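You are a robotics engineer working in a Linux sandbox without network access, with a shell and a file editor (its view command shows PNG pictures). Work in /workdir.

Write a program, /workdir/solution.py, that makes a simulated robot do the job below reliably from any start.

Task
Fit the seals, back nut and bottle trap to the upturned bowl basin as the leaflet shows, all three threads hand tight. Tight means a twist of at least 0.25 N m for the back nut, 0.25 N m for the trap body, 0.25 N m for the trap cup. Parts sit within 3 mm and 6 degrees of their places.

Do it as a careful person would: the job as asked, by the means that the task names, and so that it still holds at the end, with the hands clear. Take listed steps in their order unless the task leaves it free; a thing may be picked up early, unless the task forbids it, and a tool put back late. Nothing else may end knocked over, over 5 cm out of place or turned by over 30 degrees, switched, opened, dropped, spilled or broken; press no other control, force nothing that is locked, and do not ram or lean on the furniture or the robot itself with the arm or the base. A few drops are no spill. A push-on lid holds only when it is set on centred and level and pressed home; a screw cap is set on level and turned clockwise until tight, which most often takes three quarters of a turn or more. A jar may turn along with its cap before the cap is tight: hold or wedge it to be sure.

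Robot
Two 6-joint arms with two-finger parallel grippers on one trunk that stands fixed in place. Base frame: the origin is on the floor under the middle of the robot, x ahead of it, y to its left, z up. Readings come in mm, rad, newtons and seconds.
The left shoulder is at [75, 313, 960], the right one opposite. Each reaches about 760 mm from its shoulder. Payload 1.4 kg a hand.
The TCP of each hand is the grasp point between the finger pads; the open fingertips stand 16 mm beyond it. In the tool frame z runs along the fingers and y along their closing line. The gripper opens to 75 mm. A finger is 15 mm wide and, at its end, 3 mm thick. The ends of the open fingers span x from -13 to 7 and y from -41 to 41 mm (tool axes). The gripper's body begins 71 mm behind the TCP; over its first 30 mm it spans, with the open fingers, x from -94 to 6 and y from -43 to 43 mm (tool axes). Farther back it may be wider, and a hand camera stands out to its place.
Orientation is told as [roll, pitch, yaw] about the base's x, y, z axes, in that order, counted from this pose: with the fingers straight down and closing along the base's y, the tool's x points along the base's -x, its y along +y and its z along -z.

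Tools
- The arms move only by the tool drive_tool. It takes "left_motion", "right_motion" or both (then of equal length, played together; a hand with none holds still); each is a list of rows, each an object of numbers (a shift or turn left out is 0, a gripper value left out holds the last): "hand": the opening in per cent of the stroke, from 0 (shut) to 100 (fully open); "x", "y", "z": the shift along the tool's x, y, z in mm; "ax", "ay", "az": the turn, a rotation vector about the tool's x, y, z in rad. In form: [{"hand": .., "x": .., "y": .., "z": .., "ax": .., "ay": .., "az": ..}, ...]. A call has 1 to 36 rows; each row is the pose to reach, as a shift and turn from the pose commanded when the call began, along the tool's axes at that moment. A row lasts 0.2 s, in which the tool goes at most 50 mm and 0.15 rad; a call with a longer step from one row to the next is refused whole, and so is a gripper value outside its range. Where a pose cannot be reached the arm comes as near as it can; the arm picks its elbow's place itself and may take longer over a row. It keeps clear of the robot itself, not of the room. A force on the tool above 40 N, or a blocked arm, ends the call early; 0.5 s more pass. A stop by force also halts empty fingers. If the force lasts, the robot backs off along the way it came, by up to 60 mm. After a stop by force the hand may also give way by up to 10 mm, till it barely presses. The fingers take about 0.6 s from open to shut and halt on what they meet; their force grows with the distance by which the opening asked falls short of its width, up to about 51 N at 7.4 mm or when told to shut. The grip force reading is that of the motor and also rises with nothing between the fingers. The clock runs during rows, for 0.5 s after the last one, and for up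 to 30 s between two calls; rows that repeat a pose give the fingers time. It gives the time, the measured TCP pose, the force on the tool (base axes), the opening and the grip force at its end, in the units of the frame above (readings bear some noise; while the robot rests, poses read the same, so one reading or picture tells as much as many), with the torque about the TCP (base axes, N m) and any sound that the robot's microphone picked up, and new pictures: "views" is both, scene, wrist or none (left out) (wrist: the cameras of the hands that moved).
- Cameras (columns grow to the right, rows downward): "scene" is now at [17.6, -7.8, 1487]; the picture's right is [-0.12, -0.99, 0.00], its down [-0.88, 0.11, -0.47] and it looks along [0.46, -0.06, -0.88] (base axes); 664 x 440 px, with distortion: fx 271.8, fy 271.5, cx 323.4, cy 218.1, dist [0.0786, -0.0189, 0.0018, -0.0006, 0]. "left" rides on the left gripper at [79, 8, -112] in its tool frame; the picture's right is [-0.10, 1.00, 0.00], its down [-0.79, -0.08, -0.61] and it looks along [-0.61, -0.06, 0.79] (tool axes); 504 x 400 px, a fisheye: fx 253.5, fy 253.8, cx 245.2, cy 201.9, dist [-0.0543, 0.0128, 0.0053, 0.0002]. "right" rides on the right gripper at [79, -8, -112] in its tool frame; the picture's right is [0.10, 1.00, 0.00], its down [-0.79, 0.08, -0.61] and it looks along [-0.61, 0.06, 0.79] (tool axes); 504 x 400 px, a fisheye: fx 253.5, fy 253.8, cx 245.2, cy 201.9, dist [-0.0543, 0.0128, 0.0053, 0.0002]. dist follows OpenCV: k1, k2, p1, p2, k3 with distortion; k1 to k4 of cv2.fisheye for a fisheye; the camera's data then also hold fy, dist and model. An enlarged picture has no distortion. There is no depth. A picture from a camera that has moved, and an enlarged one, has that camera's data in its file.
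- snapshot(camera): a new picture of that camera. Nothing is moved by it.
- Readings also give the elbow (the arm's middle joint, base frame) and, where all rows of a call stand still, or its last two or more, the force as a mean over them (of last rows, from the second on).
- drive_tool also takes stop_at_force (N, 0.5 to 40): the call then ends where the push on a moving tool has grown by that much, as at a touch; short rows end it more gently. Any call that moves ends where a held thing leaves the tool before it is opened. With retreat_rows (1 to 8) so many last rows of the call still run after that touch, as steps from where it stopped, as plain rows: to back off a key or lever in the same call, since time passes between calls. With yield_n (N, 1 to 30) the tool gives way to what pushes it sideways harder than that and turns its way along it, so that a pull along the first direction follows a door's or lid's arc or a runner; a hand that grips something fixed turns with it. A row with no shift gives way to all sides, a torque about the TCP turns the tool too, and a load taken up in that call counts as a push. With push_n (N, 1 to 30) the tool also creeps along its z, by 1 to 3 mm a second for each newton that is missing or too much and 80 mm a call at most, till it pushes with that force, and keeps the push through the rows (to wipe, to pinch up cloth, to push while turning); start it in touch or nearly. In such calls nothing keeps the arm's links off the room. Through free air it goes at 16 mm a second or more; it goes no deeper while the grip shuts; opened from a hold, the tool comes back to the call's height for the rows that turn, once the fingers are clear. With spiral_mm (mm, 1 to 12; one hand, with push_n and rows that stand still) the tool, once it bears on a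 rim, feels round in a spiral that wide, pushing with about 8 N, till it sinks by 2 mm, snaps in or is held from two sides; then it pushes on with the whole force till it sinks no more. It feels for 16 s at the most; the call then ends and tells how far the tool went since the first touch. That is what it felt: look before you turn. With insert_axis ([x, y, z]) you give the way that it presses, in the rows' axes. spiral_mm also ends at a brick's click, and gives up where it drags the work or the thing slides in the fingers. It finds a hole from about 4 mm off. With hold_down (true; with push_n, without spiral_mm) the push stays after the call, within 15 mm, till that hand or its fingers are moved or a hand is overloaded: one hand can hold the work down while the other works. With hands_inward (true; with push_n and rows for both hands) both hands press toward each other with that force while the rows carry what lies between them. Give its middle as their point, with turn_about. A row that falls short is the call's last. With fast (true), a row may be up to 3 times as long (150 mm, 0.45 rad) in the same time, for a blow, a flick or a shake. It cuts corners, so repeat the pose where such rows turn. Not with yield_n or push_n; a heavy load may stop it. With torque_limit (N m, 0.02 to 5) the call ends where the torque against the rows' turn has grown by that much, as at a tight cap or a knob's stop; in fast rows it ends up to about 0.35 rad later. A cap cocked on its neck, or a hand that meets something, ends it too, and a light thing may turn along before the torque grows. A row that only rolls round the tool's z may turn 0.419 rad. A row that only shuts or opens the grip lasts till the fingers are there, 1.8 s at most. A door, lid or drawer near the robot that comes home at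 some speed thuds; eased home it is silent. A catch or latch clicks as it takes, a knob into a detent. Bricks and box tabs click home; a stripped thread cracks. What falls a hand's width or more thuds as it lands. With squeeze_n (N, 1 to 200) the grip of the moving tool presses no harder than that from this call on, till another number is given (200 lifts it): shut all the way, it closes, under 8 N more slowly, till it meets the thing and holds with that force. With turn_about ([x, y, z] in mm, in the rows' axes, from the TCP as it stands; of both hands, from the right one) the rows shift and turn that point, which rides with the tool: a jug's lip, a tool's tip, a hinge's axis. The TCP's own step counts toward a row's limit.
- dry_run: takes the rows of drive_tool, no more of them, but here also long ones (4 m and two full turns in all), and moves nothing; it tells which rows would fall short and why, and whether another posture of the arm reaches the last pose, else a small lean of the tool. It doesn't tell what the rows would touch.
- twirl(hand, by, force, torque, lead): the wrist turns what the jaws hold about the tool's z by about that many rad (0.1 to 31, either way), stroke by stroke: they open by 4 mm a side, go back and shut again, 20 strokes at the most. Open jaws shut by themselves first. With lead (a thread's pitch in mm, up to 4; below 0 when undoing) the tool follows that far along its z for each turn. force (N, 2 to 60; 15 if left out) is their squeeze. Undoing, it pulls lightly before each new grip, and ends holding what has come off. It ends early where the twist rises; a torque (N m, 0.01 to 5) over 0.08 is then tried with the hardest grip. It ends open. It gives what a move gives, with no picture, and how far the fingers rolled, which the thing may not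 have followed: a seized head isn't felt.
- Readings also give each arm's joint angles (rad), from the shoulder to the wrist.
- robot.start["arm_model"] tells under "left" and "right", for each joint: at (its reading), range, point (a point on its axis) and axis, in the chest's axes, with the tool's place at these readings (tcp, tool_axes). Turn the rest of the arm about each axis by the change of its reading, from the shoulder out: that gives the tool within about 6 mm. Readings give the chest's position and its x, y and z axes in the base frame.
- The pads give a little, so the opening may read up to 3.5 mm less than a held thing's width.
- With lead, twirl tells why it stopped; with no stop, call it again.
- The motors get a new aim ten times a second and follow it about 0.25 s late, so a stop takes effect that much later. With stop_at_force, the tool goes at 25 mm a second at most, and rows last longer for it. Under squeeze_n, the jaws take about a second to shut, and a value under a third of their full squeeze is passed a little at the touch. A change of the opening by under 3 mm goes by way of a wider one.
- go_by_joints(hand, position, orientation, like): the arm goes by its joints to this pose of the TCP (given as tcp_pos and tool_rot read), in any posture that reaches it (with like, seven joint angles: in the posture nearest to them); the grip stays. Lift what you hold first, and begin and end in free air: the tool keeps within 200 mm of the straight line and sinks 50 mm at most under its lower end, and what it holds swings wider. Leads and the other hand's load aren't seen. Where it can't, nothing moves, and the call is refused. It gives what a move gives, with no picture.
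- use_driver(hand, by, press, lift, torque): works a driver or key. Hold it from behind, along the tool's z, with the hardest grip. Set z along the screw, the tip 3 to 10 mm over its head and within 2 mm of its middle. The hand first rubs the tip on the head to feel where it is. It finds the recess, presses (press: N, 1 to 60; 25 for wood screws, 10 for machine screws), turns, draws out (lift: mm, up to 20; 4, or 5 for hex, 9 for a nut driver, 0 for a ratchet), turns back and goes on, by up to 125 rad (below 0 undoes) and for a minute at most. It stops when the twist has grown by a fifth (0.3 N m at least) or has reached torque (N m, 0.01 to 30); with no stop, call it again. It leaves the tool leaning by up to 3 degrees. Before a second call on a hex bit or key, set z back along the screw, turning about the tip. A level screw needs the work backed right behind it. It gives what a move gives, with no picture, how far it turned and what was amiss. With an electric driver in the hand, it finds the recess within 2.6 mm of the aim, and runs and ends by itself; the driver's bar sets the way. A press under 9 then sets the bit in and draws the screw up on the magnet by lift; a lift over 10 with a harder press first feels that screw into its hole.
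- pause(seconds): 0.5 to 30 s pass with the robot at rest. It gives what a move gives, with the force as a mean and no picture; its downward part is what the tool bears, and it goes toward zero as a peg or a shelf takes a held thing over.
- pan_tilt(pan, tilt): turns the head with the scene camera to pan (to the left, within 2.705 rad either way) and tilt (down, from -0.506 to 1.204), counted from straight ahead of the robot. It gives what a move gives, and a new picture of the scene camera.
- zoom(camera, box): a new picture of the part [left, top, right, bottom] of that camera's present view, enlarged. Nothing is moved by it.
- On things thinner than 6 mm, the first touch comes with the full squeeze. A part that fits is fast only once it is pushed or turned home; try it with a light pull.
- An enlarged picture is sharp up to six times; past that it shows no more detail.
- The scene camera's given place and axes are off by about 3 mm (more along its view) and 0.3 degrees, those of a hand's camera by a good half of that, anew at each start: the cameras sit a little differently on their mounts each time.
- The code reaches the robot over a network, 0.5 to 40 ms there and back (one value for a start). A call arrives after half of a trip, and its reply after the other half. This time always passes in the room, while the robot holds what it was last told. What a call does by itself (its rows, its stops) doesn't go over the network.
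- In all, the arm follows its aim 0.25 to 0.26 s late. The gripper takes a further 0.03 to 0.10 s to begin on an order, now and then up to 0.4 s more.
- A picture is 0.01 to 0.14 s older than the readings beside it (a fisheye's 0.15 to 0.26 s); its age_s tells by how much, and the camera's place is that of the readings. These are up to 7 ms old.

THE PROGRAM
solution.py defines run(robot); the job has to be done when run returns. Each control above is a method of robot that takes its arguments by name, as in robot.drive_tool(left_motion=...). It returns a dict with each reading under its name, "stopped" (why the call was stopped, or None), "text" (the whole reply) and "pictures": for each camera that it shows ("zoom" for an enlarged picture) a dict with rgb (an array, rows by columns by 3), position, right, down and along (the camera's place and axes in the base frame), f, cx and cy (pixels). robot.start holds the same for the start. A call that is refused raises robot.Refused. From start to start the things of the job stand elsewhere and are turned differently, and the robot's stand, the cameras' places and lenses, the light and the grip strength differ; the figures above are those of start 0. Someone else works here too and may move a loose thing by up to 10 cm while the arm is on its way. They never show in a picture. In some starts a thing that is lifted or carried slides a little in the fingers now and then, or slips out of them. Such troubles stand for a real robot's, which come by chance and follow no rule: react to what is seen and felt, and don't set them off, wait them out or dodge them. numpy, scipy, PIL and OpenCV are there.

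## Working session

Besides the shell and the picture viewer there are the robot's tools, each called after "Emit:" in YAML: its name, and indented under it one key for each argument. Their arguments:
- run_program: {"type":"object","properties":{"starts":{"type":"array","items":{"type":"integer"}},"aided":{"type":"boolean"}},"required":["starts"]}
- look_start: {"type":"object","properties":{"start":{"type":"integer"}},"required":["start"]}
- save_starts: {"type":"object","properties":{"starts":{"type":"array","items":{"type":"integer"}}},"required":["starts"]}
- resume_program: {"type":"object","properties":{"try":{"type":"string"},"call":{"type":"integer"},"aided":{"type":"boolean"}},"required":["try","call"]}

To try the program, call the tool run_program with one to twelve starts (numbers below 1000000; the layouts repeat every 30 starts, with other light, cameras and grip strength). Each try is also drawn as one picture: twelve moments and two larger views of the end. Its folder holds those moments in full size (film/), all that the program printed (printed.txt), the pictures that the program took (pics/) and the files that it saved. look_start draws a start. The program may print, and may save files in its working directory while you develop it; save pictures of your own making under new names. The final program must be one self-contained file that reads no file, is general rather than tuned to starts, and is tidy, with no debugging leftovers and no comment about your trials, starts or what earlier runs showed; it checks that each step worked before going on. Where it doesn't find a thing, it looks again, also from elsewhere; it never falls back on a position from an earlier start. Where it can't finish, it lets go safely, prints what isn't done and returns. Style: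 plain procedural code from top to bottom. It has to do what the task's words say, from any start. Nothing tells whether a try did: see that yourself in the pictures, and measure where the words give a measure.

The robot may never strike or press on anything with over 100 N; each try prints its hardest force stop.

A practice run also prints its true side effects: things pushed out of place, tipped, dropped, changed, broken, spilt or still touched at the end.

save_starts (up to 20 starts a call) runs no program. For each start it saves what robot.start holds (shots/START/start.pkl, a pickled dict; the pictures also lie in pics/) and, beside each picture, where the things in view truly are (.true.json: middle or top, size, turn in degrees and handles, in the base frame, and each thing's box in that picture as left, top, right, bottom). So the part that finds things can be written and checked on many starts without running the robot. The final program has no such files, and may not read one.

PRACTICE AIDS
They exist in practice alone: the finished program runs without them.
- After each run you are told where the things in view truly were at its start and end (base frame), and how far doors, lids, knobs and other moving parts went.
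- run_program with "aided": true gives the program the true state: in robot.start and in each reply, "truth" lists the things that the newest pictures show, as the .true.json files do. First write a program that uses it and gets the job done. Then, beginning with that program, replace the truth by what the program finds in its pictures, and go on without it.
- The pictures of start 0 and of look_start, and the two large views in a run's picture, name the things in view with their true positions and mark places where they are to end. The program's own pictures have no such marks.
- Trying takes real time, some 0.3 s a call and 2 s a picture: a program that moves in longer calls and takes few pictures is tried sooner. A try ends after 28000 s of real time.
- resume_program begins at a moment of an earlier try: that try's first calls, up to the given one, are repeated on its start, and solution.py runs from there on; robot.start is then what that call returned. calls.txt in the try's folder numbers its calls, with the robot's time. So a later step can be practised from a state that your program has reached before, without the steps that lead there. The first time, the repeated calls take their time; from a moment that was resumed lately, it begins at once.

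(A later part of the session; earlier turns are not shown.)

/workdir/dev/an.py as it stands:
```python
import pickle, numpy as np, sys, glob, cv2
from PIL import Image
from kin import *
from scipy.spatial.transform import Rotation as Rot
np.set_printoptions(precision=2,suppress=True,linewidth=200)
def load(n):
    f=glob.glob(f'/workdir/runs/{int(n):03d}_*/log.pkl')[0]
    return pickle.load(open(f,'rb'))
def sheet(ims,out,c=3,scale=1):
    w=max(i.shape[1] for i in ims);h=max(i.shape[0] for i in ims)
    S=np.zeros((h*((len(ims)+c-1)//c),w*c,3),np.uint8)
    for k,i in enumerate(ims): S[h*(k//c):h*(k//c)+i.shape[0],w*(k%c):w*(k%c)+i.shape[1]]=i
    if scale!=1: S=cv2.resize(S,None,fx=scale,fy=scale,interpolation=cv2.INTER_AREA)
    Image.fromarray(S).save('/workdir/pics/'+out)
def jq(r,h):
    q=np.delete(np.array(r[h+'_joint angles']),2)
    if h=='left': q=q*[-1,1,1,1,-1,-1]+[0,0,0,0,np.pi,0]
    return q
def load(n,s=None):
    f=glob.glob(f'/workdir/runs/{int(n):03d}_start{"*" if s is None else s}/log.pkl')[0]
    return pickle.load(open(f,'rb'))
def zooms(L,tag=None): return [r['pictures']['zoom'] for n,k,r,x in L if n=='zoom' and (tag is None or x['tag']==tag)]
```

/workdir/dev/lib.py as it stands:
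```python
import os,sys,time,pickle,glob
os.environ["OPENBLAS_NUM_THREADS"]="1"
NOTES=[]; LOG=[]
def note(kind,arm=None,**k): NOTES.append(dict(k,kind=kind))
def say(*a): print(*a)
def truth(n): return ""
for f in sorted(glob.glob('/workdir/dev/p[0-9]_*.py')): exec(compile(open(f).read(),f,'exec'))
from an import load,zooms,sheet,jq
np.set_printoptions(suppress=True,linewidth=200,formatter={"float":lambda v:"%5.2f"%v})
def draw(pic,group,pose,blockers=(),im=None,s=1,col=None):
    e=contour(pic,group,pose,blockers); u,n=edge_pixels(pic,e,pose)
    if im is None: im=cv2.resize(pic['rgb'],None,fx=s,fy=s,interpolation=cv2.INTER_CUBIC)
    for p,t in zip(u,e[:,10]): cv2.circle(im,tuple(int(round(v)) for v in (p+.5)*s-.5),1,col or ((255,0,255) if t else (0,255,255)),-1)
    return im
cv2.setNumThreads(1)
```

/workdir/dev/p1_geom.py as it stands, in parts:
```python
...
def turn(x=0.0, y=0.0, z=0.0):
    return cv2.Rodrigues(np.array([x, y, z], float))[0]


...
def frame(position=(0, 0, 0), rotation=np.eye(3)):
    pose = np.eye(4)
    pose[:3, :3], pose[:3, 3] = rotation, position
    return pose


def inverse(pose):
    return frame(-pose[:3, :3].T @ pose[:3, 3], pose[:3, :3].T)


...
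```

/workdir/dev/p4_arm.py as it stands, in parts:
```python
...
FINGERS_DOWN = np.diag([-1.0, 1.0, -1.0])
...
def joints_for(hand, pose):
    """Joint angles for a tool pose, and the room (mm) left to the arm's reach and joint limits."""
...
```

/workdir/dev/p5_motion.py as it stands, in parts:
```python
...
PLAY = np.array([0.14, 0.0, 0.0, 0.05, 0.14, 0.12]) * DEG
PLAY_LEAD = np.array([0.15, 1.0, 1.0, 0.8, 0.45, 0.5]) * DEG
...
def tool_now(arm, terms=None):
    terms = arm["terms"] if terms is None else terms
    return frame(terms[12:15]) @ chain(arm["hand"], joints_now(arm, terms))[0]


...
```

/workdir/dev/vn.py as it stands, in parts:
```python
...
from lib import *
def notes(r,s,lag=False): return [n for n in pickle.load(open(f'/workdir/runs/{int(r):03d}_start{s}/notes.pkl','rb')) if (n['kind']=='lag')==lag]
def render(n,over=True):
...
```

```bash
cd /workdir/runs; awk '/done tighten back nut/,/done fit stepped/' 018_start0/trace.txt | grep -v ' stack \| held ' | cut -c1-150; echo; awk '/done tighten trap body/,/done fit dip/' 018_start0/trace.txt | grep -v ' held ' | cut -c1-130
```

```text
449s c201 n56 ## done tighten back nut T[535.0, -50.0] z87 yaw42 tilt0
449s c201 n56 # stepped washer 0.78 left [35.00 -58.28 -40.00]
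449s c201 n56   travel right [230.43 -500.25 1006.00] 4 38.86
459s c202 n56   travel left [465.34 226.42 792.87] 2 25.90
465s c204 n57   part stepped washer [-0.58 -0.87 -1.94] [0.20 0.08 0.00] 0.95 T[465.0, 223.0] z15 yaw-93 tilt0
467s c206 n58   part stepped washer [-0.46 0.97 0.39] [-0.07 0.08 0.00] 0.92 T[465.0, 223.0] z15 yaw-93 tilt0
473s c209 n58   grip 39.30 31.80
475s c211 n59   travel left [532.53 -47.68 872.60] 7 34.58
492s c220 n63   miss [1.63 0.07 0.05] [-0.46 -0.23 0.00] 4.85
506s c231 n65   miss [1.24 -1.39 0.04] [-0.69 -0.19 -0.33] 3.76
510s c234 n67   miss [0.45 -0.09 0.05] [-0.35 -0.08 -0.27] 4.38
510s c234 n67   truth T[535.0, -50.0] z119 yaw-75 tilt0
514s c236 n67     sink 0.00 116.31 112.79
516s c237 n67     sink 0.00 112.79 111.74
517s c238 n67     sink 1.00 111.74 110.19
517s c239 n69   put [-0.19 -0.17 111.93] 0.07 110.23 T[534.0, -50.0] z112 yaw-75 tilt0
520s c241 n71   miss [1.09 -0.26 4.15] [-0.21 -0.23 -0.24] 2.50
533s c252 n73   miss [-0.85 -0.13 0.04] [-0.21 0.11 -0.24] 5.00
539s c257 n75   miss [1.62 1.52 0.04] [0.26 -0.45 0.07] 4.83
553s c268 n77   miss [1.25 -0.22 -1.36] [0.14 -0.02 -0.13] 5.00
567s c279 n79   miss [-1.66 -1.32 0.05] [-0.05 0.67 -0.59] 4.07
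569s c281 n81   miss [-0.03 0.28 0.04] [0.33 0.27 -0.25] 3.95
569s c281 n81   truth T[535.0, -50.0] z118 yaw-75 tilt1
572s c283 n83   put [-0.28 0.11 112.08] 0.19 110.27 T[534.0, -50.0] z112 yaw-75 tilt0
575s c285 n85   miss [1.92 -1.89 1.60] [-0.32 -0.33 0.08] 2.50
587s c295 n87   miss [-1.08 -0.07 0.03] [0.08 0.33 0.14] 2.64
600s c305 n89   miss [-0.02 0.22 0.10] [0.16 0.10 0.26] 2.50
600s c305 n89   truth T[535.0, -51.0] z116 yaw-76 tilt0
604s c307 n89     sink 0.00 114.96 111.41
605s c308 n89     sink 0.00 111.41 110.94
605s c309 n91   put [1.30 -1.07 111.25] 0.47 110.32 T[536.0, -51.0] z111 yaw-76 tilt1
609s c311 n91   travel left [533.00 -48.23 876.87] 3 40.60
612s c313 n93   fitted stepped washer [0.08 -0.06 107.48] 0.63 0.72 T[536.0, -51.0] z107 yaw-76 tilt0
612s c313 n93 ## done fit stepped washer T[536.0, -51.0] z107 yaw-76 tilt0

926s c461 n122 ## done tighten trap body T[537.0, -44.0] z106 yaw-17 tilt0
926s c461 n122 # dip tube 0.98 right [35.00 10.00 30.00]
926s c461 n122   travel right [511.88 -250.39 828.87] 7 44.46
936s c463 n123   part dip tube [0.93 0.41 -0.57] [-0.00 -0.83 -0.00] 0.78 T[515.0, -248.0] z0 yaw88 tilt0
938s c465 n124   part dip tube [-0.79 -0.49 -0.44] [0.23 -0.03 0.00] 0.80 T[515.0, -248.0] z0 yaw88 tilt0
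945s c468 n124   grip 27.40 31.10
947s c470 n125   travel right [531.87 -54.26 971.20] 10 30.01
953s c472 n126   stack [0.27 -0.39 0.89] [-0.00 0.08 0.48] 0.69
963s c478 n128   stack [0.53 -0.74 -0.28] [-0.06 -0.04 -0.03] 0.68
963s c478 n129   miss [1.02 -0.10 -0.23] [0.34 -0.63 0.16] 5.00
970s c484 n130   stack [-0.79 0.16 -0.13] [-0.00 0.08 0.00] 0.68
970s c484 n131   miss [-0.80 -0.21 -1.38] [0.30 -0.30 0.21] 5.00
981s c493 n132   stack [-0.78 -0.39 -0.72] [-0.11 0.08 -0.02] 0.68
981s c493 n133   miss [-0.43 0.10 -1.70] [0.27 -0.36 0.20] 5.00
981s c493 n133   truth T[534.0, -51.0] z179 yaw107 tilt2
986s c495 n133     sink 0.00 173.86 161.36
988s c496 n133     sink 0.00 161.36 149.54
990s c497 n133     sink 0.00 149.54 136.47
991s c498 n133     sink 0.00 136.47 134.94
991s c499 n134   stack [0.13 -0.17 -0.42] [0.06 0.04 -0.06] 0.70
991s c499 n136   put [2.01 0.60 135.22] 0.23 134.80 T[535.0, -51.0] z136 yaw107 tilt1
997s c501 n136   travel right [532.51 -53.82 957.17] 2 31.41
1000s c503 n137   stack [-0.40 -0.06 -0.05] [-0.04 0.13 0.46] 0.69
1000s c503 n138   fitted dip tube [0.18 -0.28 135.80] -0.18 0.41 T[535.0, -51.0] z136 yaw107 tilt0
1000s c504 n139   hanging [3.19 0.94 134.58] 1.78 0.65
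1022s c510 n139   grip 26.70 33.00
1024s c512 n140   travel right [532.22 -54.13 973.09] 4 44.27
1028s c514 n141   stack [-0.80 0.48 0.78] [-0.00 0.14 0.40] 0.68
1036s c519 n143   stack [0.47 0.02 -0.34] [-0.13 -0.13 0.19] 0.68
1036s c519 n144   miss [0.53 0.81 -0.14] [0.33 -0.50 0.01] 5.00
1049s c529 n145   stack [0.40 -2.63 -0.75] [-0.00 0.16 -0.24] 0.67
1049s c529 n146   miss [0.62 -2.52 -1.43] [-0.31 -0.55 -0.20] 5.00
1063s c540 n147   stack [-0.98 1.24 -0.23] [-0.07 -0.03 0.12] 0.67
1063s c540 n148   miss [0.85 0.24 -0.09] [0.35 -0.69 -0.00] 5.00
1066s c542 n149   stack [1.06 0.49 0.83] [0.08 -0.15 0.01] 0.67
1066s c542 n150   miss [0.65 0.09 0.04] [0.24 -0.60 -0.00] 3.77
1066s c542 n150   truth T[533.0, -51.0] z176 yaw106 tilt1
1071s c544 n150     sink 0.00 169.10 158.88
1073s c545 n150     sink 0.00 158.88 145.41
1075s c546 n150     sink 0.00 145.41 134.52
1075s c547 n151   stack [-2.34 -0.21 -1.41] [-0.03 0.30 0.15] 0.70
1075s c547 n153   put [1.66 0.10 135.88] 0.47 134.80 T[534.0, -52.0] z137 yaw105 tilt1
1080s c549 n153   travel right [532.51 -53.82 957.17] 2 32.80
1084s c551 n154   stack [-0.04 -1.16 -0.99] [-0.01 0.19 0.39] 0.68
1084s c551 n155   fitted dip tube [0.21 -0.34 135.27] -1.23 0.49 T[535.0, -51.0] z136 yaw105 tilt0
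1084s c552 n156   hanging [3.15 0.92 134.92] 1.79 0.64
1101s c555 n156   grip 27.00 33.00
1103s c557 n157   travel right [534.04 -53.08 972.79] 4 41.75
1107s c559 n158   stack [-0.36 -0.06 0.40] [-0.10 0.10 0.51] 0.68
1118s c566 n160   stack [0.51 -1.20 -0.83] [-0.00 0.02 -0.07] 0.68
1118s c566 n161   miss [1.39 -1.21 0.05] [0.77 -1.86 -0.15] 4.89
1132s c577 n162   stack [-0.24 1.85 0.74] [0.04 -0.14 0.11] 0.69
1132s c577 n163   miss [0.33 1.11 0.34] [0.39 0.08 0.06] 2.50
1144s c587 n164   stack [0.48 -2.34 -0.61] [-0.08 0.07 0.01] 0.68
1144s c587 n165   miss [0.32 -2.14 0.03] [-0.13 0.06 -0.31] 3.18
1149s c591 n166   stack [-0.69 -0.00 -0.24] [-0.01 0.09 0.03] 0.68
1149s c591 n167   miss [-0.16 0.13 0.03] [0.21 0.24 0.01] 3.13
1149s c591 n167   truth T[533.0, -52.0] z175 yaw105 tilt2
1154s c593 n167     sink 0.00 169.70 158.15
1156s c594 n167     sink 0.00 158.15 145.67
1158s c595 n167     sink 0.00 145.67 134.67
1158s c596 n168   stack [-0.30 0.09 -0.57] [0.03 0.08 -0.16] 0.70
1158s c596 n170   put [1.29 0.44 135.16] 0.62 134.80 T[534.0, -51.0] z136 yaw105 tilt1
1163s c598 n170   travel right [532.51 -53.82 957.17] 2 31.08
1166s c600 n171   stack [1.11 -0.48 0.15] [-0.04 -0.05 0.38] 0.69
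1166s c600 n172   fitted dip tube [0.11 -0.14 135.43] -3.38 0.58 T[535.0, -51.0] z136 yaw105 tilt0
1166s c600 n172 ## done fit dip tube T[535.0, -51.0] z136 yaw105 tilt0
```

View /workdir/runs/018_start133/film.png

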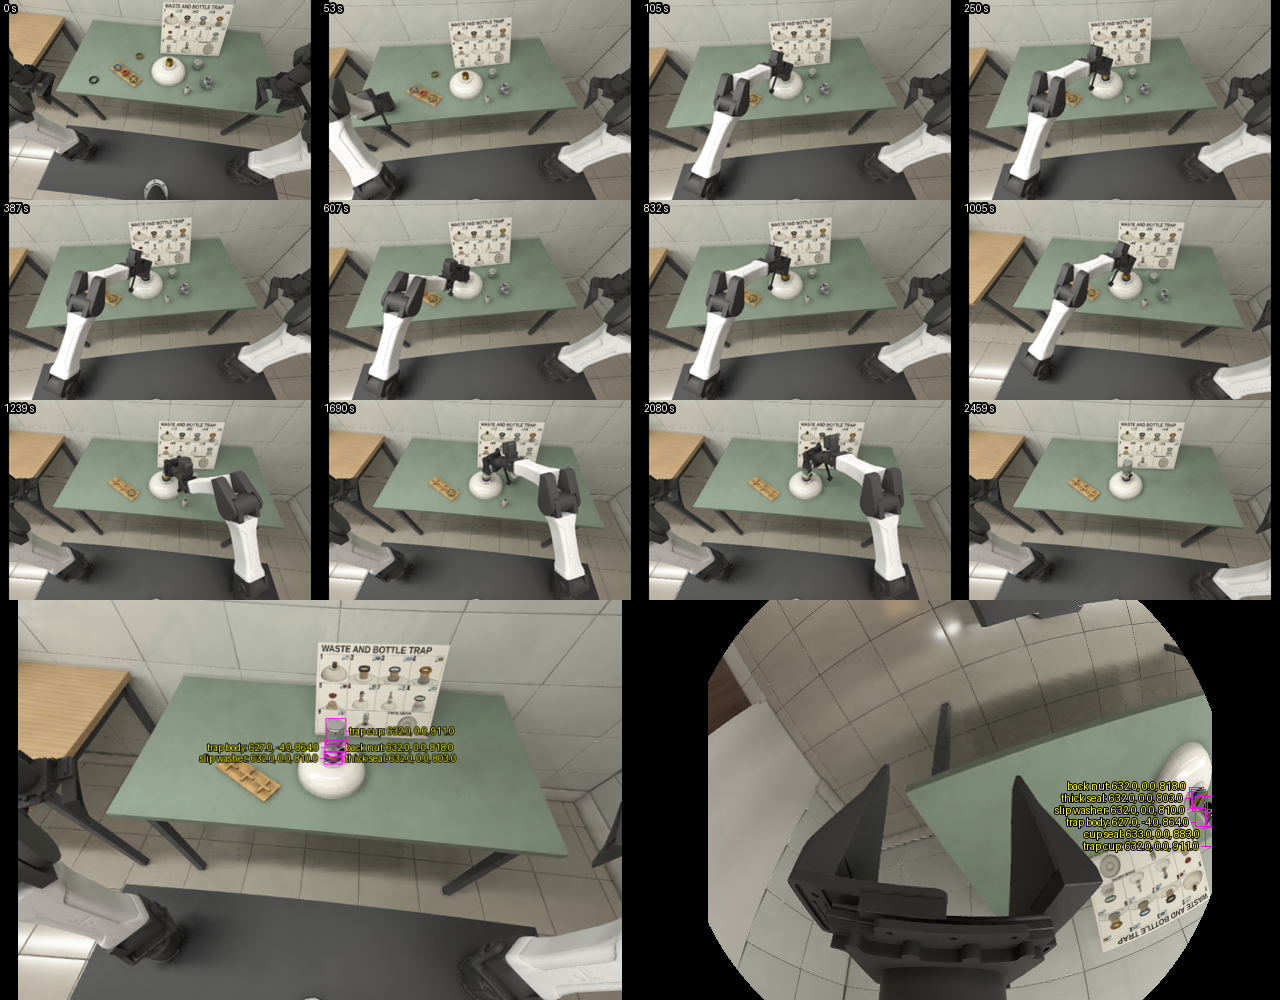

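```bash
cd /workdir/runs; f() { awk "/$2/,/$3/" $1/trace.txt | grep -v ' stack \| held \|travel' | cut -c1-125; echo; }; f 018_start133 'done fit slip' 'done fit back'; f 018_start133 'done fit stepped' 'done fit trap body'; f 018_start143 'done fit dip' 'done fit cup seal'
```

```text
166s c95 n32 ## done fit slip washer T[635.0, 1.0] z83 yaw-175 tilt0
166s c95 n32 # relay back nut left [55.00 15.00 20.00] [695.00 525.00 721.73]
188s c97 n33   part back nut [-8.22 3.47 -8.88] [0.35 1.05 0.20] 0.83 T[749.0, 221.0] z0 yaw-75 tilt0
190s c99 n34   part back nut [4.13 -0.04 8.66] [-1.01 0.69 -9.10] 0.76 T[749.0, 221.0] z0 yaw-75 tilt0
199s c104 n34   grip 50.10 30.20
210s c108 n35     sink 0.00 10.33 3.18
212s c109 n35     sink 0.00 3.18 2.98
213s c110 n35     sink 1.00 2.98 2.67
216s c112 n35   set down [695.00 525.00 721.73] [694.46 532.27 724.41] T[693.0, 527.0] z0 yaw-71 tilt0
216s c112 n35 # back nut 0.57 left [50.00 381.16 -30.00]
220s c114 n36   part back nut [2.06 0.83 1.55] [0.28 -0.25 -1.19] 0.87 T[693.0, 527.0] z0 yaw-71 tilt0
223s c116 n37   part back nut [-0.36 -0.91 0.44] [-0.16 0.62 0.23] 0.72 T[693.0, 527.0] z0 yaw-71 tilt0
234s c123 n37   grip 49.90 36.10
263s c140 n42   miss [2.50 2.10 0.03] [-0.04 -0.59 -0.02] 2.66
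277s c151 n44   miss [0.27 0.76 0.03] [-0.16 -0.16 -0.30] 3.43
290s c162 n46   miss [0.89 1.18 0.02] [-0.05 -0.40 -0.25] 2.56
303s c173 n48   miss [0.36 -0.20 0.22] [-0.27 -0.33 -0.54] 2.50
303s c173 n48   truth T[636.0, -1.0] z115 yaw-120 tilt0
308s c175 n48     sink 0.00 113.61 112.66
310s c176 n48     sink 1.00 112.66 112.69
311s c177 n48     sink 2.00 112.69 112.45
313s c178 n48     sink 3.00 112.45 111.22
313s c179 n50   put [-0.55 0.12 113.16] 2.47 92.50 T[636.0, -1.0] z111 yaw-120 tilt2
316s c181 n52   miss [2.22 -1.30 11.29] [-0.96 -1.14 -0.01] 2.50
330s c192 n54   miss [0.59 -0.88 0.41] [-0.76 -0.94 0.17] 2.50
344s c203 n56   miss [1.83 -0.27 1.82] [-0.41 -0.98 0.33] 2.50
355s c212 n58   miss [-0.96 -0.14 0.03] [-0.24 -0.33 0.20] 3.14
368s c223 n60   miss [0.76 1.32 0.03] [0.08 -0.67 0.70] 2.99
382s c234 n62   miss [0.43 -0.59 0.29] [-0.17 -0.66 0.30] 2.50
382s c234 n62   truth T[636.0, -1.0] z115 yaw-121 tilt0
387s c236 n62     sink 0.00 112.58 99.87
389s c237 n62     sink 0.00 99.87 93.77
390s c238 n62     sink 0.00 93.77 93.72
391s c239 n62     sink 1.00 93.72 93.72
393s c240 n62     sink 2.00 93.72 92.62
393s c241 n64   put [-0.98 0.60 94.30] 0.33 92.50 T[635.0, 0.0] z94 yaw-121 tilt0
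400s c245 n66   fitted back nut [-0.01 -0.03 93.97] -0.77 0.89 T[635.0, 0.0] z94 yaw-121 tilt0
400s c245 n66 ## done fit back nut T[635.0, 0.0] z94 yaw-121 tilt0

1031s c622 n156 ## done fit stepped washer T[633.0, 1.0] z107 yaw-172 tilt0
1031s c622 n156 # trap body 0.79 right [52.50 10.00 30.00]
1049s c625 n156   fingers [-0.83 -0.07 -2.20] 0.95
1066s c632 n160   part trap body [-5.08 -0.90 2.38] [-0.30 0.26 0.00] 0.80 T[548.0, -247.0] z0 yaw109 tilt0
1069s c634 n161   part trap body [0.79 0.20 -0.35] [0.18 -0.37 -0.00] 0.84 T[548.0, -247.0] z0 yaw109 tilt0
1075s c637 n161   grip 44.40 33.30
1102s c653 n167   miss [11.73 8.73 -0.02] [6.37 -9.33 -0.11] 5.00
1118s c664 n170   miss [11.45 6.37 -3.87] [9.03 -16.61 -1.64] 5.00
1133s c675 n172   miss [0.54 0.37 3.17] [6.72 -12.68 -1.66] 2.50
1147s c686 n174   miss [1.08 -0.42 2.38] [7.04 -13.37 -1.70] 2.50
1162s c697 n176   miss [-0.39 1.25 3.21] [6.06 -11.39 -0.47] 2.50
1176s c708 n178   miss [0.87 1.55 1.49] [5.71 -10.88 -0.64] 2.50
1190s c718 n178   truth T[634.0, 2.0] z109 yaw137 tilt12
1193s c720 n178     sink 0.00 114.57 112.99
1194s c721 n178     sink 0.00 112.99 112.78
1196s c722 n178     sink 1.00 112.78 112.33
1196s c723 n181   put [2.76 3.19 116.74] 14.56 111.70 T[637.0, 2.0] z107 yaw137 tilt16
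1203s c725 n183   miss [-0.49 -0.16 7.74] [-0.60 0.98 0.86] 2.50
1217s c736 n185   miss [0.22 -0.01 7.44] [-0.58 1.08 0.96] 2.50
1231s c747 n187   miss [-1.39 0.84 0.03] [-0.85 2.74 1.21] 2.79
1245s c758 n189   miss [2.21 1.30 4.73] [-0.48 1.81 0.79] 2.50
1259s c769 n191   miss [0.83 -0.99 1.32] [-0.77 2.19 0.64] 2.50
1274s c780 n193   miss [0.32 2.27 3.13] [0.14 1.41 1.75] 2.50
1288s c790 n193   truth T[625.0, 2.0] z121 yaw136 tilt0
1291s c792 n193     sink 0.00 116.01 115.88
1293s c793 n193     sink 1.00 115.88 116.27
1294s c794 n193     sink 2.00 116.27 114.64
1296s c795 n193     sink 3.00 114.64 114.27
1296s c796 n195   put [-0.12 7.59 117.99] 0.83 111.70 T[627.0, 3.0] z117 yaw137 tilt1
1299s c798 n197   miss [3.80 -5.02 2.02] [-0.03 -0.21 -0.60] 2.50
1313s c809 n199   miss [3.72 2.11 5.62] [0.21 -1.99 1.17] 2.50
1328s c820 n201   miss [4.66 0.43 5.30] [0.01 -2.32 0.61] 2.50
1342s c831 n203   miss [1.70 2.83 5.11] [0.32 -0.09 1.67] 2.50
1356s c842 n205   miss [2.69 2.17 5.10] [0.59 -0.63 1.27] 2.50
1370s c853 n207   miss [3.40 0.29 4.95] [0.49 -0.64 0.70] 2.50
1384s c863 n207   truth T[627.0, -5.0] z115 yaw135 tilt2
1386s c865 n209   put [-1.05 -0.42 113.03] 1.62 111.70 T[628.0, -5.0] z113 yaw135 tilt0
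1394s c869 n211   fitted trap body [-0.08 0.00 113.65] -5.28 0.88 T[628.0, -5.0] z113 yaw135 tilt0
1394s c869 n211 ## done fit trap body T[628.0, -5.0] z113 yaw135 tilt0

909s c452 n116 ## done fit dip tube T[534.0, -99.0] z136 yaw-92 tilt0
909s c452 n116 # cup seal 0.99 right [30.00 51.72 20.00]
919s c454 n117   part cup seal [-1.44 2.63 5.35] [0.87 0.16 0.00] 0.90 T[373.0, 123.0] z15 yaw-93 tilt0
921s c456 n118   part cup seal [-0.78 -0.73 -0.59] [-0.13 0.07 0.00] 0.91 T[373.0, 123.0] z15 yaw-93 tilt0
927s c459 n118   grip 53.60 31.70
955s c475 n123   miss [-0.49 0.05 -0.14] [-0.09 -0.36 0.14] 5.00
955s c475 n123   truth T[536.0, -100.0] z176 yaw-125 tilt0
960s c477 n123     sink 0.00 169.55 168.39
961s c478 n123     sink 1.00 168.39 168.39
963s c479 n123     sink 2.00 168.39 167.32
964s c480 n123     sink 3.00 167.32 157.92
964s c481 n125   put [-1.97 -0.96 160.11] 4.72 160.63 T[534.0, -101.0] z155 yaw-125 tilt6
972s c485 n127   fitted cup seal [-0.04 0.01 154.35] -1.01 0.36 T[533.0, -101.0] z156 yaw-125 tilt0
972s c486 n128   hanging [-2.21 -0.91 157.41] 0.51 0.64
986s c490 n128   grip 53.60 33.70
1000s c498 n133   miss [1.34 0.23 0.05] [0.02 -0.64 -0.05] 4.30
1002s c500 n135   miss [-0.83 -0.58 -0.01] [-0.13 -0.17 -0.17] 5.00
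1010s c507 n137   miss [-0.49 -0.37 0.06] [-0.01 -0.25 -0.14] 4.85
1010s c507 n137   truth T[536.0, -99.0] z176 yaw-123 tilt0
1016s c509 n137     sink 0.00 170.39 164.22
1017s c510 n137     sink 0.00 164.22 163.65
1019s c511 n137     sink 1.00 163.65 163.65
1020s c512 n137     sink 2.00 163.65 163.00
1022s c513 n137     sink 3.00 163.00 163.30
1022s c514 n140   put [-1.25 -0.20 164.20] 15.76 156.63 T[534.0, -100.0] z153 yaw-122 tilt16
1032s c516 n140     sink 0.00 166.73 157.99
1034s c517 n140     sink 0.00 157.99 159.68
1035s c518 n140     sink 1.00 159.68 157.91
1035s c519 n142   put [-0.51 -1.11 156.59] 0.46 156.96 T[535.0, -101.0] z156 yaw-123 tilt0
1043s c523 n144   fitted cup seal [0.14 -0.31 156.18] -0.72 0.48 T[535.0, -101.0] z156 yaw-123 tilt0
1043s c524 n145   hanging [-1.58 -1.23 157.45] 0.31 0.72
1058s c528 n145   grip 53.30 33.50
1082s c544 n150   miss [-1.01 0.32 -0.67] [0.26 -0.16 0.16] 5.00
1095s c555 n152   miss [-1.18 -0.91 -0.54] [-0.23 -0.22 0.22] 5.00
1100s c559 n154   miss [-0.07 0.10 0.05] [-0.04 -0.49 0.31] 4.94
1100s c559 n154   truth T[536.0, -100.0] z176 yaw-124 tilt0
1105s c561 n154     sink 0.00 168.31 156.70
1105s c562 n156   put [-0.93 -0.54 157.22] 0.81 157.10 T[534.0, -100.0] z156 yaw-124 tilt1
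1113s c566 n158   fitted cup seal [-0.04 -0.11 156.21] -0.98 0.57 T[534.0, -100.0] z156 yaw-124 tilt0
1113s c566 n158 ## done fit cup seal T[534.0, -100.0] z156 yaw-124 tilt0
```

```bash
cd /workdir/dev; rm -f ../pics/a.png; sed -i "s/if (n\['kind'\]=='lag')==lag/if (n['kind']=='lag')==lag/" vn.py; python3 vn.py 18 0 124 135 136 138 138r 139
```

```text
(no output)
```

View /workdir/pics/a.png

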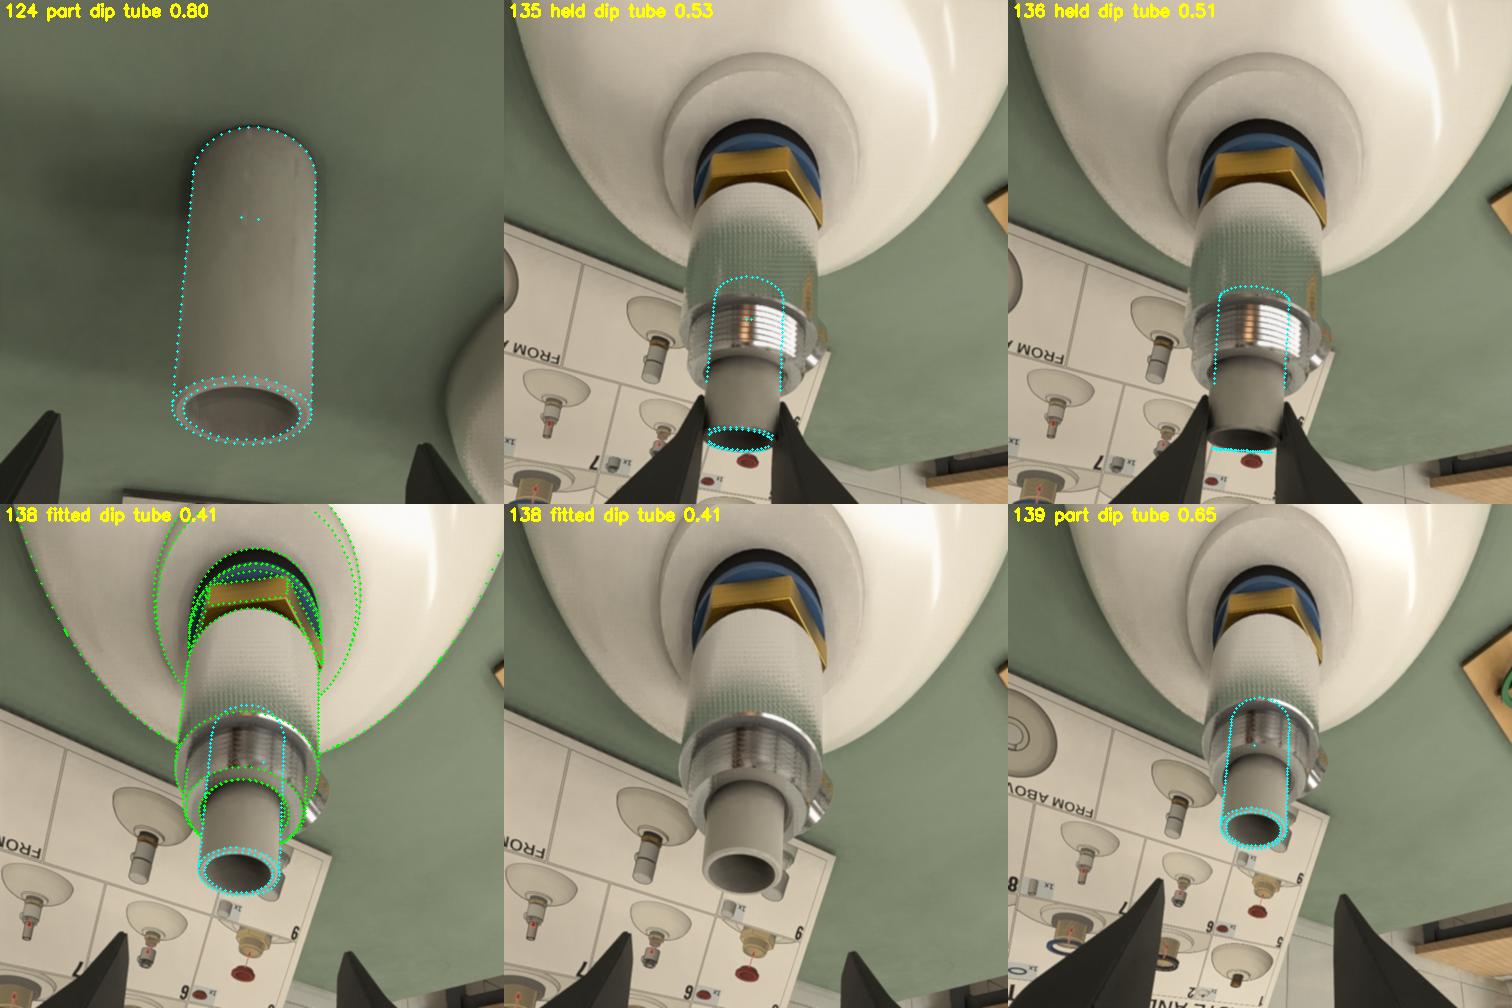

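```bash
cd /workdir/runs; awk '/# trap body/,/done fit trap body/' 018_start133/trace.txt | cut -c1-125 | head -42; cd ../dev; rm -f ../pics/a.png; python3 vn.py 18 133 161 162 163 164 165 167 170 178 187; python3 - <<'E'
import json,pickle,glob
for s in range(30):
    d={}
    for c in ['scene','left','right']:
        for t in json.load(open(f'../shots/{s}/pics/000_{c}.true.json'))['things']: d[t['name']]=t
    print(s,d['bowl basin']['centre'][:2] if 'bowl basin' in d else None,end='; ')
print()
for f in sorted(glob.glob('../runs/017*/notes.pkl')):
    for n in pickle.load(open(f,'rb')):
        if n['kind']=='world': print(int(f.split('start')[1].split('/')[0])%30,n['world']['basin'][:3,3].round(),end='; ')
E
```

```text
1031s c622 n156 # trap body 0.79 right [52.50 10.00 30.00]
1031s c622 n156   travel left [230.43 500.25 1006.00] 2 38.57
1041s c623 n156   travel right [631.60 -1.48 914.19] 1 59.00
1049s c625 n156   fingers [-0.83 -0.07 -2.20] 0.95
1049s c626 n157   stack [4.15 2.58 14.46] [0.52 -2.99 -0.60] 0.68
1049s c626 n157   travel right [630.52 1.49 914.19] 1 43.75
1055s c628 n158   stack [-0.35 -1.04 1.11] [-0.07 -0.25 -1.78] 0.65
1055s c628 n158   travel right [633.63 -3.90 914.19] 1 48.98
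1060s c630 n159   stack [0.71 0.34 0.25] [0.28 -0.34 -1.08] 0.59
1060s c630 n159   travel right [551.92 -244.05 832.37] 1 26.22
1066s c632 n160   part trap body [-5.08 -0.90 2.38] [-0.30 0.26 0.00] 0.80 T[548.0, -247.0] z0 yaw109 tilt0
1069s c634 n161   part trap body [0.79 0.20 -0.35] [0.18 -0.37 -0.00] 0.84 T[548.0, -247.0] z0 yaw109 tilt0
1075s c637 n161   grip 44.40 33.30
1077s c639 n162   held [-0.22 0.54 0.55] [-0.04 -0.73 0.06] 0.86 44.40
1077s c639 n162   travel right [632.62 -1.03 926.27] 9 40.60
1084s c641 n163   stack [-0.35 2.27 1.28] [0.35 -0.10 -1.59] 0.73
1084s c641 n164   held [0.92 -0.14 -0.92] [0.05 1.36 -0.06] 0.76 44.40
1102s c653 n165   stack [-0.01 -0.74 -1.41] [-0.14 0.02 -0.07] 0.69
1102s c653 n166   held [2.36 0.21 -5.08] [-0.51 1.87 0.67] 0.55 43.70
1102s c653 n167   held [5.82 -1.21 -9.32] [0.68 10.43 -0.87] 0.82 43.70
1102s c653 n167   miss [11.73 8.73 -0.02] [6.37 -9.33 -0.11] 5.00
1118s c664 n168   stack [-1.45 0.97 0.06] [0.06 0.11 -0.07] 0.63
1118s c664 n169   held [-0.95 3.37 -2.94] [-1.79 0.44 2.73] 0.58 43.70
1118s c664 n170   held [4.44 0.80 -12.20] [-0.22 11.64 0.68] 0.80 43.70
1118s c664 n170   miss [11.45 6.37 -3.87] [9.03 -16.61 -1.64] 5.00
1133s c675 n171   stack [0.73 0.89 1.77] [0.10 -0.25 0.12] 0.64
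1133s c675 n172   held [-0.34 0.16 -0.66] [-0.15 -1.04 0.25] 0.75 43.70
1133s c675 n172   miss [0.54 0.37 3.17] [6.72 -12.68 -1.66] 2.50
1147s c686 n173   stack [0.97 -3.20 -0.93] [-0.00 0.09 -0.28] 0.64
1147s c686 n174   held [-0.47 0.23 -1.83] [0.00 2.33 0.05] 0.78 43.70
1147s c686 n174   miss [1.08 -0.42 2.38] [7.04 -13.37 -1.70] 2.50
1162s c697 n175   stack [0.21 0.21 0.76] [-0.02 -0.08 -0.04] 0.65
1162s c697 n176   held [0.24 0.11 -0.59] [-0.12 -0.77 0.24] 0.78 43.70
1162s c697 n176   miss [-0.39 1.25 3.21] [6.06 -11.39 -0.47] 2.50
1176s c708 n177   stack [-2.52 3.80 -1.31] [0.12 0.19 0.05] 0.65
1176s c708 n178   held [0.01 0.32 -0.99] [-0.15 0.73 0.32] 0.79 43.70
1176s c708 n178   miss [0.87 1.55 1.49] [5.71 -10.88 -0.64] 2.50
1190s c718 n178   truth T[634.0, 2.0] z109 yaw137 tilt12
1193s c720 n178     sink 0.00 114.57 112.99
1194s c721 n178     sink 0.00 112.99 112.78
1196s c722 n178     sink 1.00 112.78 112.33
1196s c723 n179   stack [0.39 -1.78 -1.15] [-0.11 -0.06 0.10] 0.63
0 [535.0, -50.0]; 1 None; 2 None; 3 [535.0, -100.0]; 4 [535.0, -100.0]; 5 [535.0, -100.0]; 6 [585.0, -150.0]; 7 [535.0, -50.0]; 8 [585.0, -100.0]; 9 None; 10 [535.0, -150.0]; 11 [535.0, -200.0]; 12 [535.0, -100.0]; 13 None; 14 [585.0, -150.0]; 15 [535.0, -50.0]; 16 [535.0, -100.0]; 17 [535.0, -50.0]; 18 [535.0, 0.0]; 19 None; 20 [535.0, -50.0]; 21 [535.0, -100.0]; 22 [535.0, -50.0]; 23 [535.0, -100.0]; 24 [535.0, -100.0]; 25 [535.0, -200.0]; 26 [535.0, -100.0]; 27 None; 28 [585.0, 0.0]; 29 [520.0, 25.0]; 
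29 [518.  27. 719.]; 2 [ 538. -201.  719.]; 9 [ 540. -199.  721.]; 11 [ 538. -203.  724.]; 12 [ 538. -103.  722.]; 14 [ 582. -144.  719.]; 16 [538. -97. 728.]; 25 [ 533. -193.  722.]; 29 [523.  25. 720.]; 
```

View /workdir/pics/a.png

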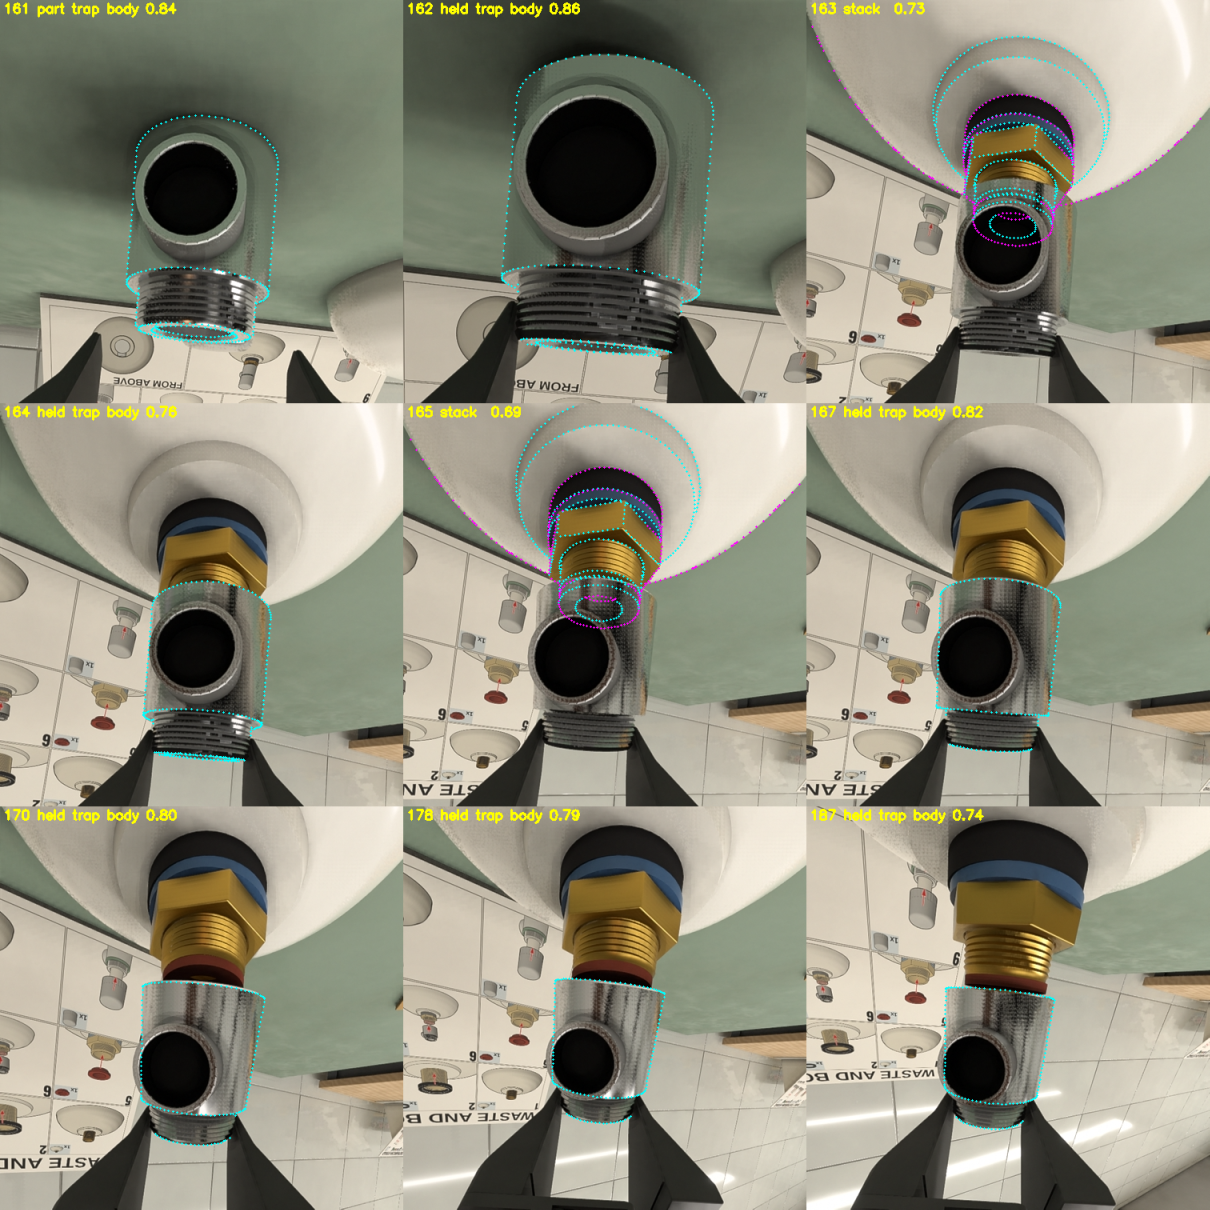

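```bash
cd /workdir/dev; cat > tj.py <<'E'
# tj.py run start c0 c1 : joint aims and reads
from lib import *
from vn import notes
def track(L):
    aim={}; out=[]
    for i,(n,k,r,x) in enumerate(L):
        rec=None
        if n=='go_by_joints':
            h=k['hand']; aim[h]=frame(k['position'],Rotation.from_euler('xyz',k['orientation']).as_matrix()@FINGERS_DOWN)
        if n=='drive_tool':
            h='left' if 'left_motion' in k else 'right'
            A=[aim[h]@frame([w['x'],w['y'],w['z']],turn(w['ax'],w['ay'],w['az'])) for w in k[h+'_motion']]; aim[h]=A[-1]
            rec=dict(h=h,aims=np.array([joints_for(h,a)[0] for a in A]),read=jq(r,h),before=jq(L[i-1][2],h),room=joints_for(h,A[-1])[1],F=r[h+'_force'],t=r['t'],text=r['text'])
        out.append(rec)
    return out
if __name__=='__main__':
    L=load(sys.argv[1],sys.argv[2]); N=notes(sys.argv[1],sys.argv[2]); T=track(L)
    for c in range(int(sys.argv[3]),int(sys.argv[4])+1):
        t=T[c]
        if t is None: print(c,L[c][0]); continue
        st=[n for n in N if n['kind']=='stack' and n['call']<=c][-1]; he=[n for n in N if n['kind']=='held' and n['call']<=c][-1]
        arm={'hand':t['h'],'read':t['read'],'slack':-PLAY*np.clip((t['aims'][-1]-t['read'])/PLAY_LEAD,-1,1),'terms':st['terms']}
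        P=inverse(st['seen'])@tool_now(arm)@inverse(he['tool'])@he['seen']
        print(c,len(t['aims']),'push',np.degrees(t['aims'][max(-2,-len(t['aims']))]-t['before']),'moved',np.degrees(t['read']-t['before']),'part',P[:3,3],round(t['room']))
E
python3 tj.py 18 133 640 664; python3 tj.py 18 0 519 541
```

```text
Traceback (most recent call last):
  File "/workdir/dev/tj.py", line 17, in <module>
    L=load(sys.argv[1],sys.argv[2]); N=notes(sys.argv[1],sys.argv[2]); T=track(L)
                                                                         ~~~~~^^^
  File "/workdir/dev/tj.py", line 13, in track
    rec=dict(h=h,aims=np.array([joints_for(h,a)[0] for a in A]),read=jq(r,h),before=jq(L[i-1][2],h),room=joints_for(h,A[-1])[1],F=r[h+'_force'],t=r['t'],text=r['text'])
                                                                                    ~~^^^^^^^^^^^^^
  File "/workdir/dev/an.py", line 16, in jq
    q=np.delete(np.array(r[h+'_joint angles']),2)
                         ~^^^^^^^^^^^^^^^^^^^
KeyError: 'left_joint angles'
Traceback (most recent call last):
  File "/workdir/dev/tj.py", line 17, in <module>
    L=load(sys.argv[1],sys.argv[2]); N=notes(sys.argv[1],sys.argv[2]); T=track(L)
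                                                                         ~~~~~^^^
  File "/workdir/dev/tj.py", line 13, in track
    rec=dict(h=h,aims=np.array([joints_for(h,a)[0] for a in A]),read=jq(r,h),before=jq(L[i-1][2],h),room=joints_for(h,A[-1])[1],F=r[h+'_force'],t=r['t'],text=r['text'])
                                                                                    ~~^^^^^^^^^^^^^
  File "/workdir/dev/an.py", line 16, in jq
    q=np.delete(np.array(r[h+'_joint angles']),2)
                         ~^^^^^^^^^^^^^^^^^^^
KeyError: 'left_joint angles'
```

```bash
cd /workdir/dev; sed -i "s/before=jq(L\[i-1\]\[2\],h)/before=jq([l for l in L[max(0,i-30):i] if h+'_joint angles' in l[2]][-1][2],h)/" tj.py; python3 tj.py 18 133 640 664; python3 tj.py 18 0 519 541
```

```text
640 31 push [22.66 18.34 -64.88 42.24  2.10  1.87] moved [22.40 20.05 -64.52 44.98  1.60  1.32] part [-13.01 -3.84 121.86] 37
641 zoom
642 10 push [-0.83  0.08  5.49 -9.30 -1.43  0.15] moved [-0.52 -1.38  4.81 -6.70 -0.92 -0.11] part [-4.91 -4.13 119.61] 48
643 4 push [-0.10  1.39  0.07 -2.65 -0.91  0.26] moved [ 0.00  0.00  0.00 -0.11 -0.11  0.00] part [-4.55 -3.75 119.95] 48
644 4 push [-0.10  1.54  0.07 -2.69 -0.94  0.24] moved [ 0.00  0.00  0.17 -0.69  0.00  0.11] part [-2.80 -2.52 120.72] 48
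645 4 push [-0.10  1.65 -0.11 -2.20 -1.04  0.13] moved [ 0.00  0.00  0.00  0.00  0.00  0.00] part [-2.80 -2.52 120.72] 48
646 4 push [-0.10  1.80 -0.11 -2.35 -1.19  0.13] moved [ 0.00  0.00  0.00 -0.11  0.00  0.00] part [-2.36 -2.27 121.06] 48
647 4 push [-0.10  1.95 -0.11 -2.38 -1.34  0.13] moved [ 0.00  0.00  0.00  0.00  0.00  0.00] part [-2.36 -2.27 121.06] 48
648 4 push [-0.10  2.10 -0.11 -2.53 -1.49  0.13] moved [ 0.00  0.00  0.00  0.00  0.00  0.00] part [-2.36 -2.27 121.06] 48
649 4 push [-0.10  2.25 -0.11 -2.68 -1.64  0.13] moved [ 0.11  0.11  0.00 -0.06  0.00 -0.11] part [-3.13 -0.88 119.98] 48
650 4 push [-0.21  0.29 -0.11 -2.79  1.09  0.24] moved [-0.11  0.00  0.00  0.00  0.23  0.11] part [-2.22 -2.51 119.99] 48
651 4 push [-0.05  0.29 -0.11 -2.95 -2.13  0.13] moved [ 0.00  0.00  0.00  0.00 -0.34  0.00] part [-2.34 -2.31 119.99] 48
652 4 push [-0.05  0.29 -0.11 -3.10 -1.94  0.13] moved [ 0.00  0.00 -0.11  0.06  0.00 -0.11] part [-1.93 -2.35 120.66] 48
653 zoom
654 4 push [-0.05  1.82  1.20 -5.24 -1.19  0.24] moved [ 0.00  0.06  0.11 -0.46  0.00  0.00] part [-9.45 -8.01 122.99] 49
655 4 push [-0.05  1.91  1.32 -5.05 -1.34  0.24] moved [ 0.00  0.00  0.80 -2.12  0.00  0.00] part [-5.00 -5.53 123.28] 49
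656 4 push [-0.05  1.88  1.08 -3.76 -1.49  0.24] moved [ 0.00  0.00  0.00 -0.17  0.00  0.00] part [-4.36 -5.17 123.78] 50
657 4 push [-0.05  2.03  1.23 -3.75 -1.64  0.24] moved [ 0.00  0.00  0.00  0.00  0.00  0.00] part [-4.36 -5.17 123.78] 51
658 4 push [-0.05  2.18  1.38 -3.90 -1.79  0.24] moved [ 0.00  0.00  0.17 -0.40  0.00  0.00] part [-3.62 -4.76 123.71] 51
659 4 push [-0.05  2.29  1.36 -3.82 -1.94  0.24] moved [-0.11  0.00  0.63 -1.60 -0.06  0.00] part [ 0.66 -4.99 123.89] 51
660 4 push [ 0.06  2.30  1.14 -2.87 -2.69  0.24] moved [ 0.00  0.00  0.11 -0.23 -0.34  0.00] part [ 0.39 -3.74 123.76] 52
661 4 push [ 0.06  2.42  1.13 -2.91 -2.52  0.24] moved [-0.06  0.11  0.00 -0.40 -0.17  0.00] part [ 1.95 -3.60 123.74] 52
662 4 push [ 0.12  0.32  1.30 -2.54 -2.83  0.24] moved [ 0.00  0.00  0.00  0.00 -0.52  0.00] part [ 1.02 -2.01 123.77] 52
663 4 push [ 0.12  0.31  1.45 -2.70 -2.34  0.24] moved [ 0.00  0.00  0.00  0.00 -0.80  0.00] part [-0.70  0.83 123.86] 52
664 zoom
519 zoom
520 3 push [-0.12 -0.51 -0.39 -1.40 -1.09  0.14] moved [-0.17  0.00  0.00 -0.40 -0.40  0.00] part [ 2.60 -1.69 177.93] 55
521 4 push [ 0.06 -0.51 -0.39  1.23 -1.31  0.14] moved [ 0.11  0.00  0.00  0.11 -0.63  0.00] part [ 0.28  2.05 177.82] 55
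522 4 push [-0.06 -0.51 -0.39  1.27  1.15  0.14] moved [ 0.00  0.00  0.00  0.80  0.52  0.00] part [-2.95 -0.76 176.15] 55
523 4 push [-0.06 -0.51 -0.39 -1.74  0.65  0.14] moved [-0.11  0.00  0.00 -0.69  0.11  0.00] part [ 1.24 -1.61 177.46] 55
524 4 push [ 0.06 -0.51 -0.39 -0.46 -1.32  0.14] moved [ 0.00  0.00  0.00  0.00 -0.52  0.00] part [ 0.71 -0.54 177.48] 55
525 3 push [ 0.06 -0.51 -0.39 -0.42 -0.81  0.14] moved [ 0.11  0.00 -0.06  0.00 -0.11  0.00] part [-0.19  1.81 177.86] 55
526 4 push [-0.06 -0.51 -0.34 -0.42  1.15  0.14] moved [ 0.00  0.00  0.00  0.00  0.40  0.00] part [ 0.04  1.37 177.85] 55
527 4 push [-0.06 -0.51 -0.34 -0.42  0.91  0.14] moved [-0.11  0.00  0.00  0.00  0.00  0.00] part [ 0.97 -0.46 177.84] 55
528 3 push [ 0.06 -0.51 -0.34 -0.42 -1.10  0.14] moved [ 0.00  0.00  0.00  0.00 -0.46  0.00] part [ 0.65  0.17 177.86] 55
529 zoom
530 4 push [ 0.06 -0.51 -0.34 -0.42  1.35  0.14] moved [ 0.11 -0.11  0.00  0.00  0.80  0.00] part [ 0.12  2.64 179.49] 55
531 4 push [-0.06  1.42  1.13 -0.42  1.08  0.14] moved [ 0.00  0.52  0.06  0.00  0.40  0.00] part [ 0.06  1.07 174.47] 57
532 3 push [-0.06 -1.92 -1.07  1.17  0.70  0.14] moved [ 0.00 -0.11 -0.06  0.52  0.06  0.00] part [-1.63 -0.09 174.91] 55
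533 4 push [-0.06 -1.84 -1.02 -1.55  0.79  0.14] moved [-0.11 -0.23  0.00 -0.52  0.00  0.00] part [ 1.70 -0.72 177.94] 55
534 4 push [ 0.06 -0.60 -0.46  1.01 -1.37  0.14] moved [ 0.11  0.00 -0.11  0.11 -0.80  0.00] part [-0.20  3.36 178.55] 55
535 4 push [-0.06 -0.60 -0.28  1.02  1.72  0.14] moved [ 0.00  0.00  0.00  0.57  0.92  0.00] part [-1.43 -0.67 177.35] 55
536 4 push [-0.06 -0.60 -0.28 -1.62  0.18  0.14] moved [ 0.00 -0.06 -0.11 -0.11 -0.11  0.00] part [-0.79  0.22 178.74] 55
537 4 push [-0.06  1.27  1.11 -1.69  0.94  0.14] moved [-0.11  0.29  0.00 -0.46  0.23  0.00] part [ 2.48 -1.62 177.11] 57
538 4 push [ 0.06  0.11  0.46  0.90 -1.43  0.14] moved [ 0.00 -0.11  0.00  0.46 -0.80  0.00] part [-0.43 -0.35 177.30] 56
539 3 push [ 0.06  0.22  0.35 -1.59 -0.45  0.14] moved [ 0.11  0.00  0.11 -0.17  0.00  0.00] part [-1.24  1.55 176.84] 56
540 zoom
541 3 push [-0.06  0.22  0.23 -1.36 -0.45  0.14] moved [ 0.00  0.00  0.17 -0.29  0.00  0.00] part [ 0.25  0.31 176.64] 56
```

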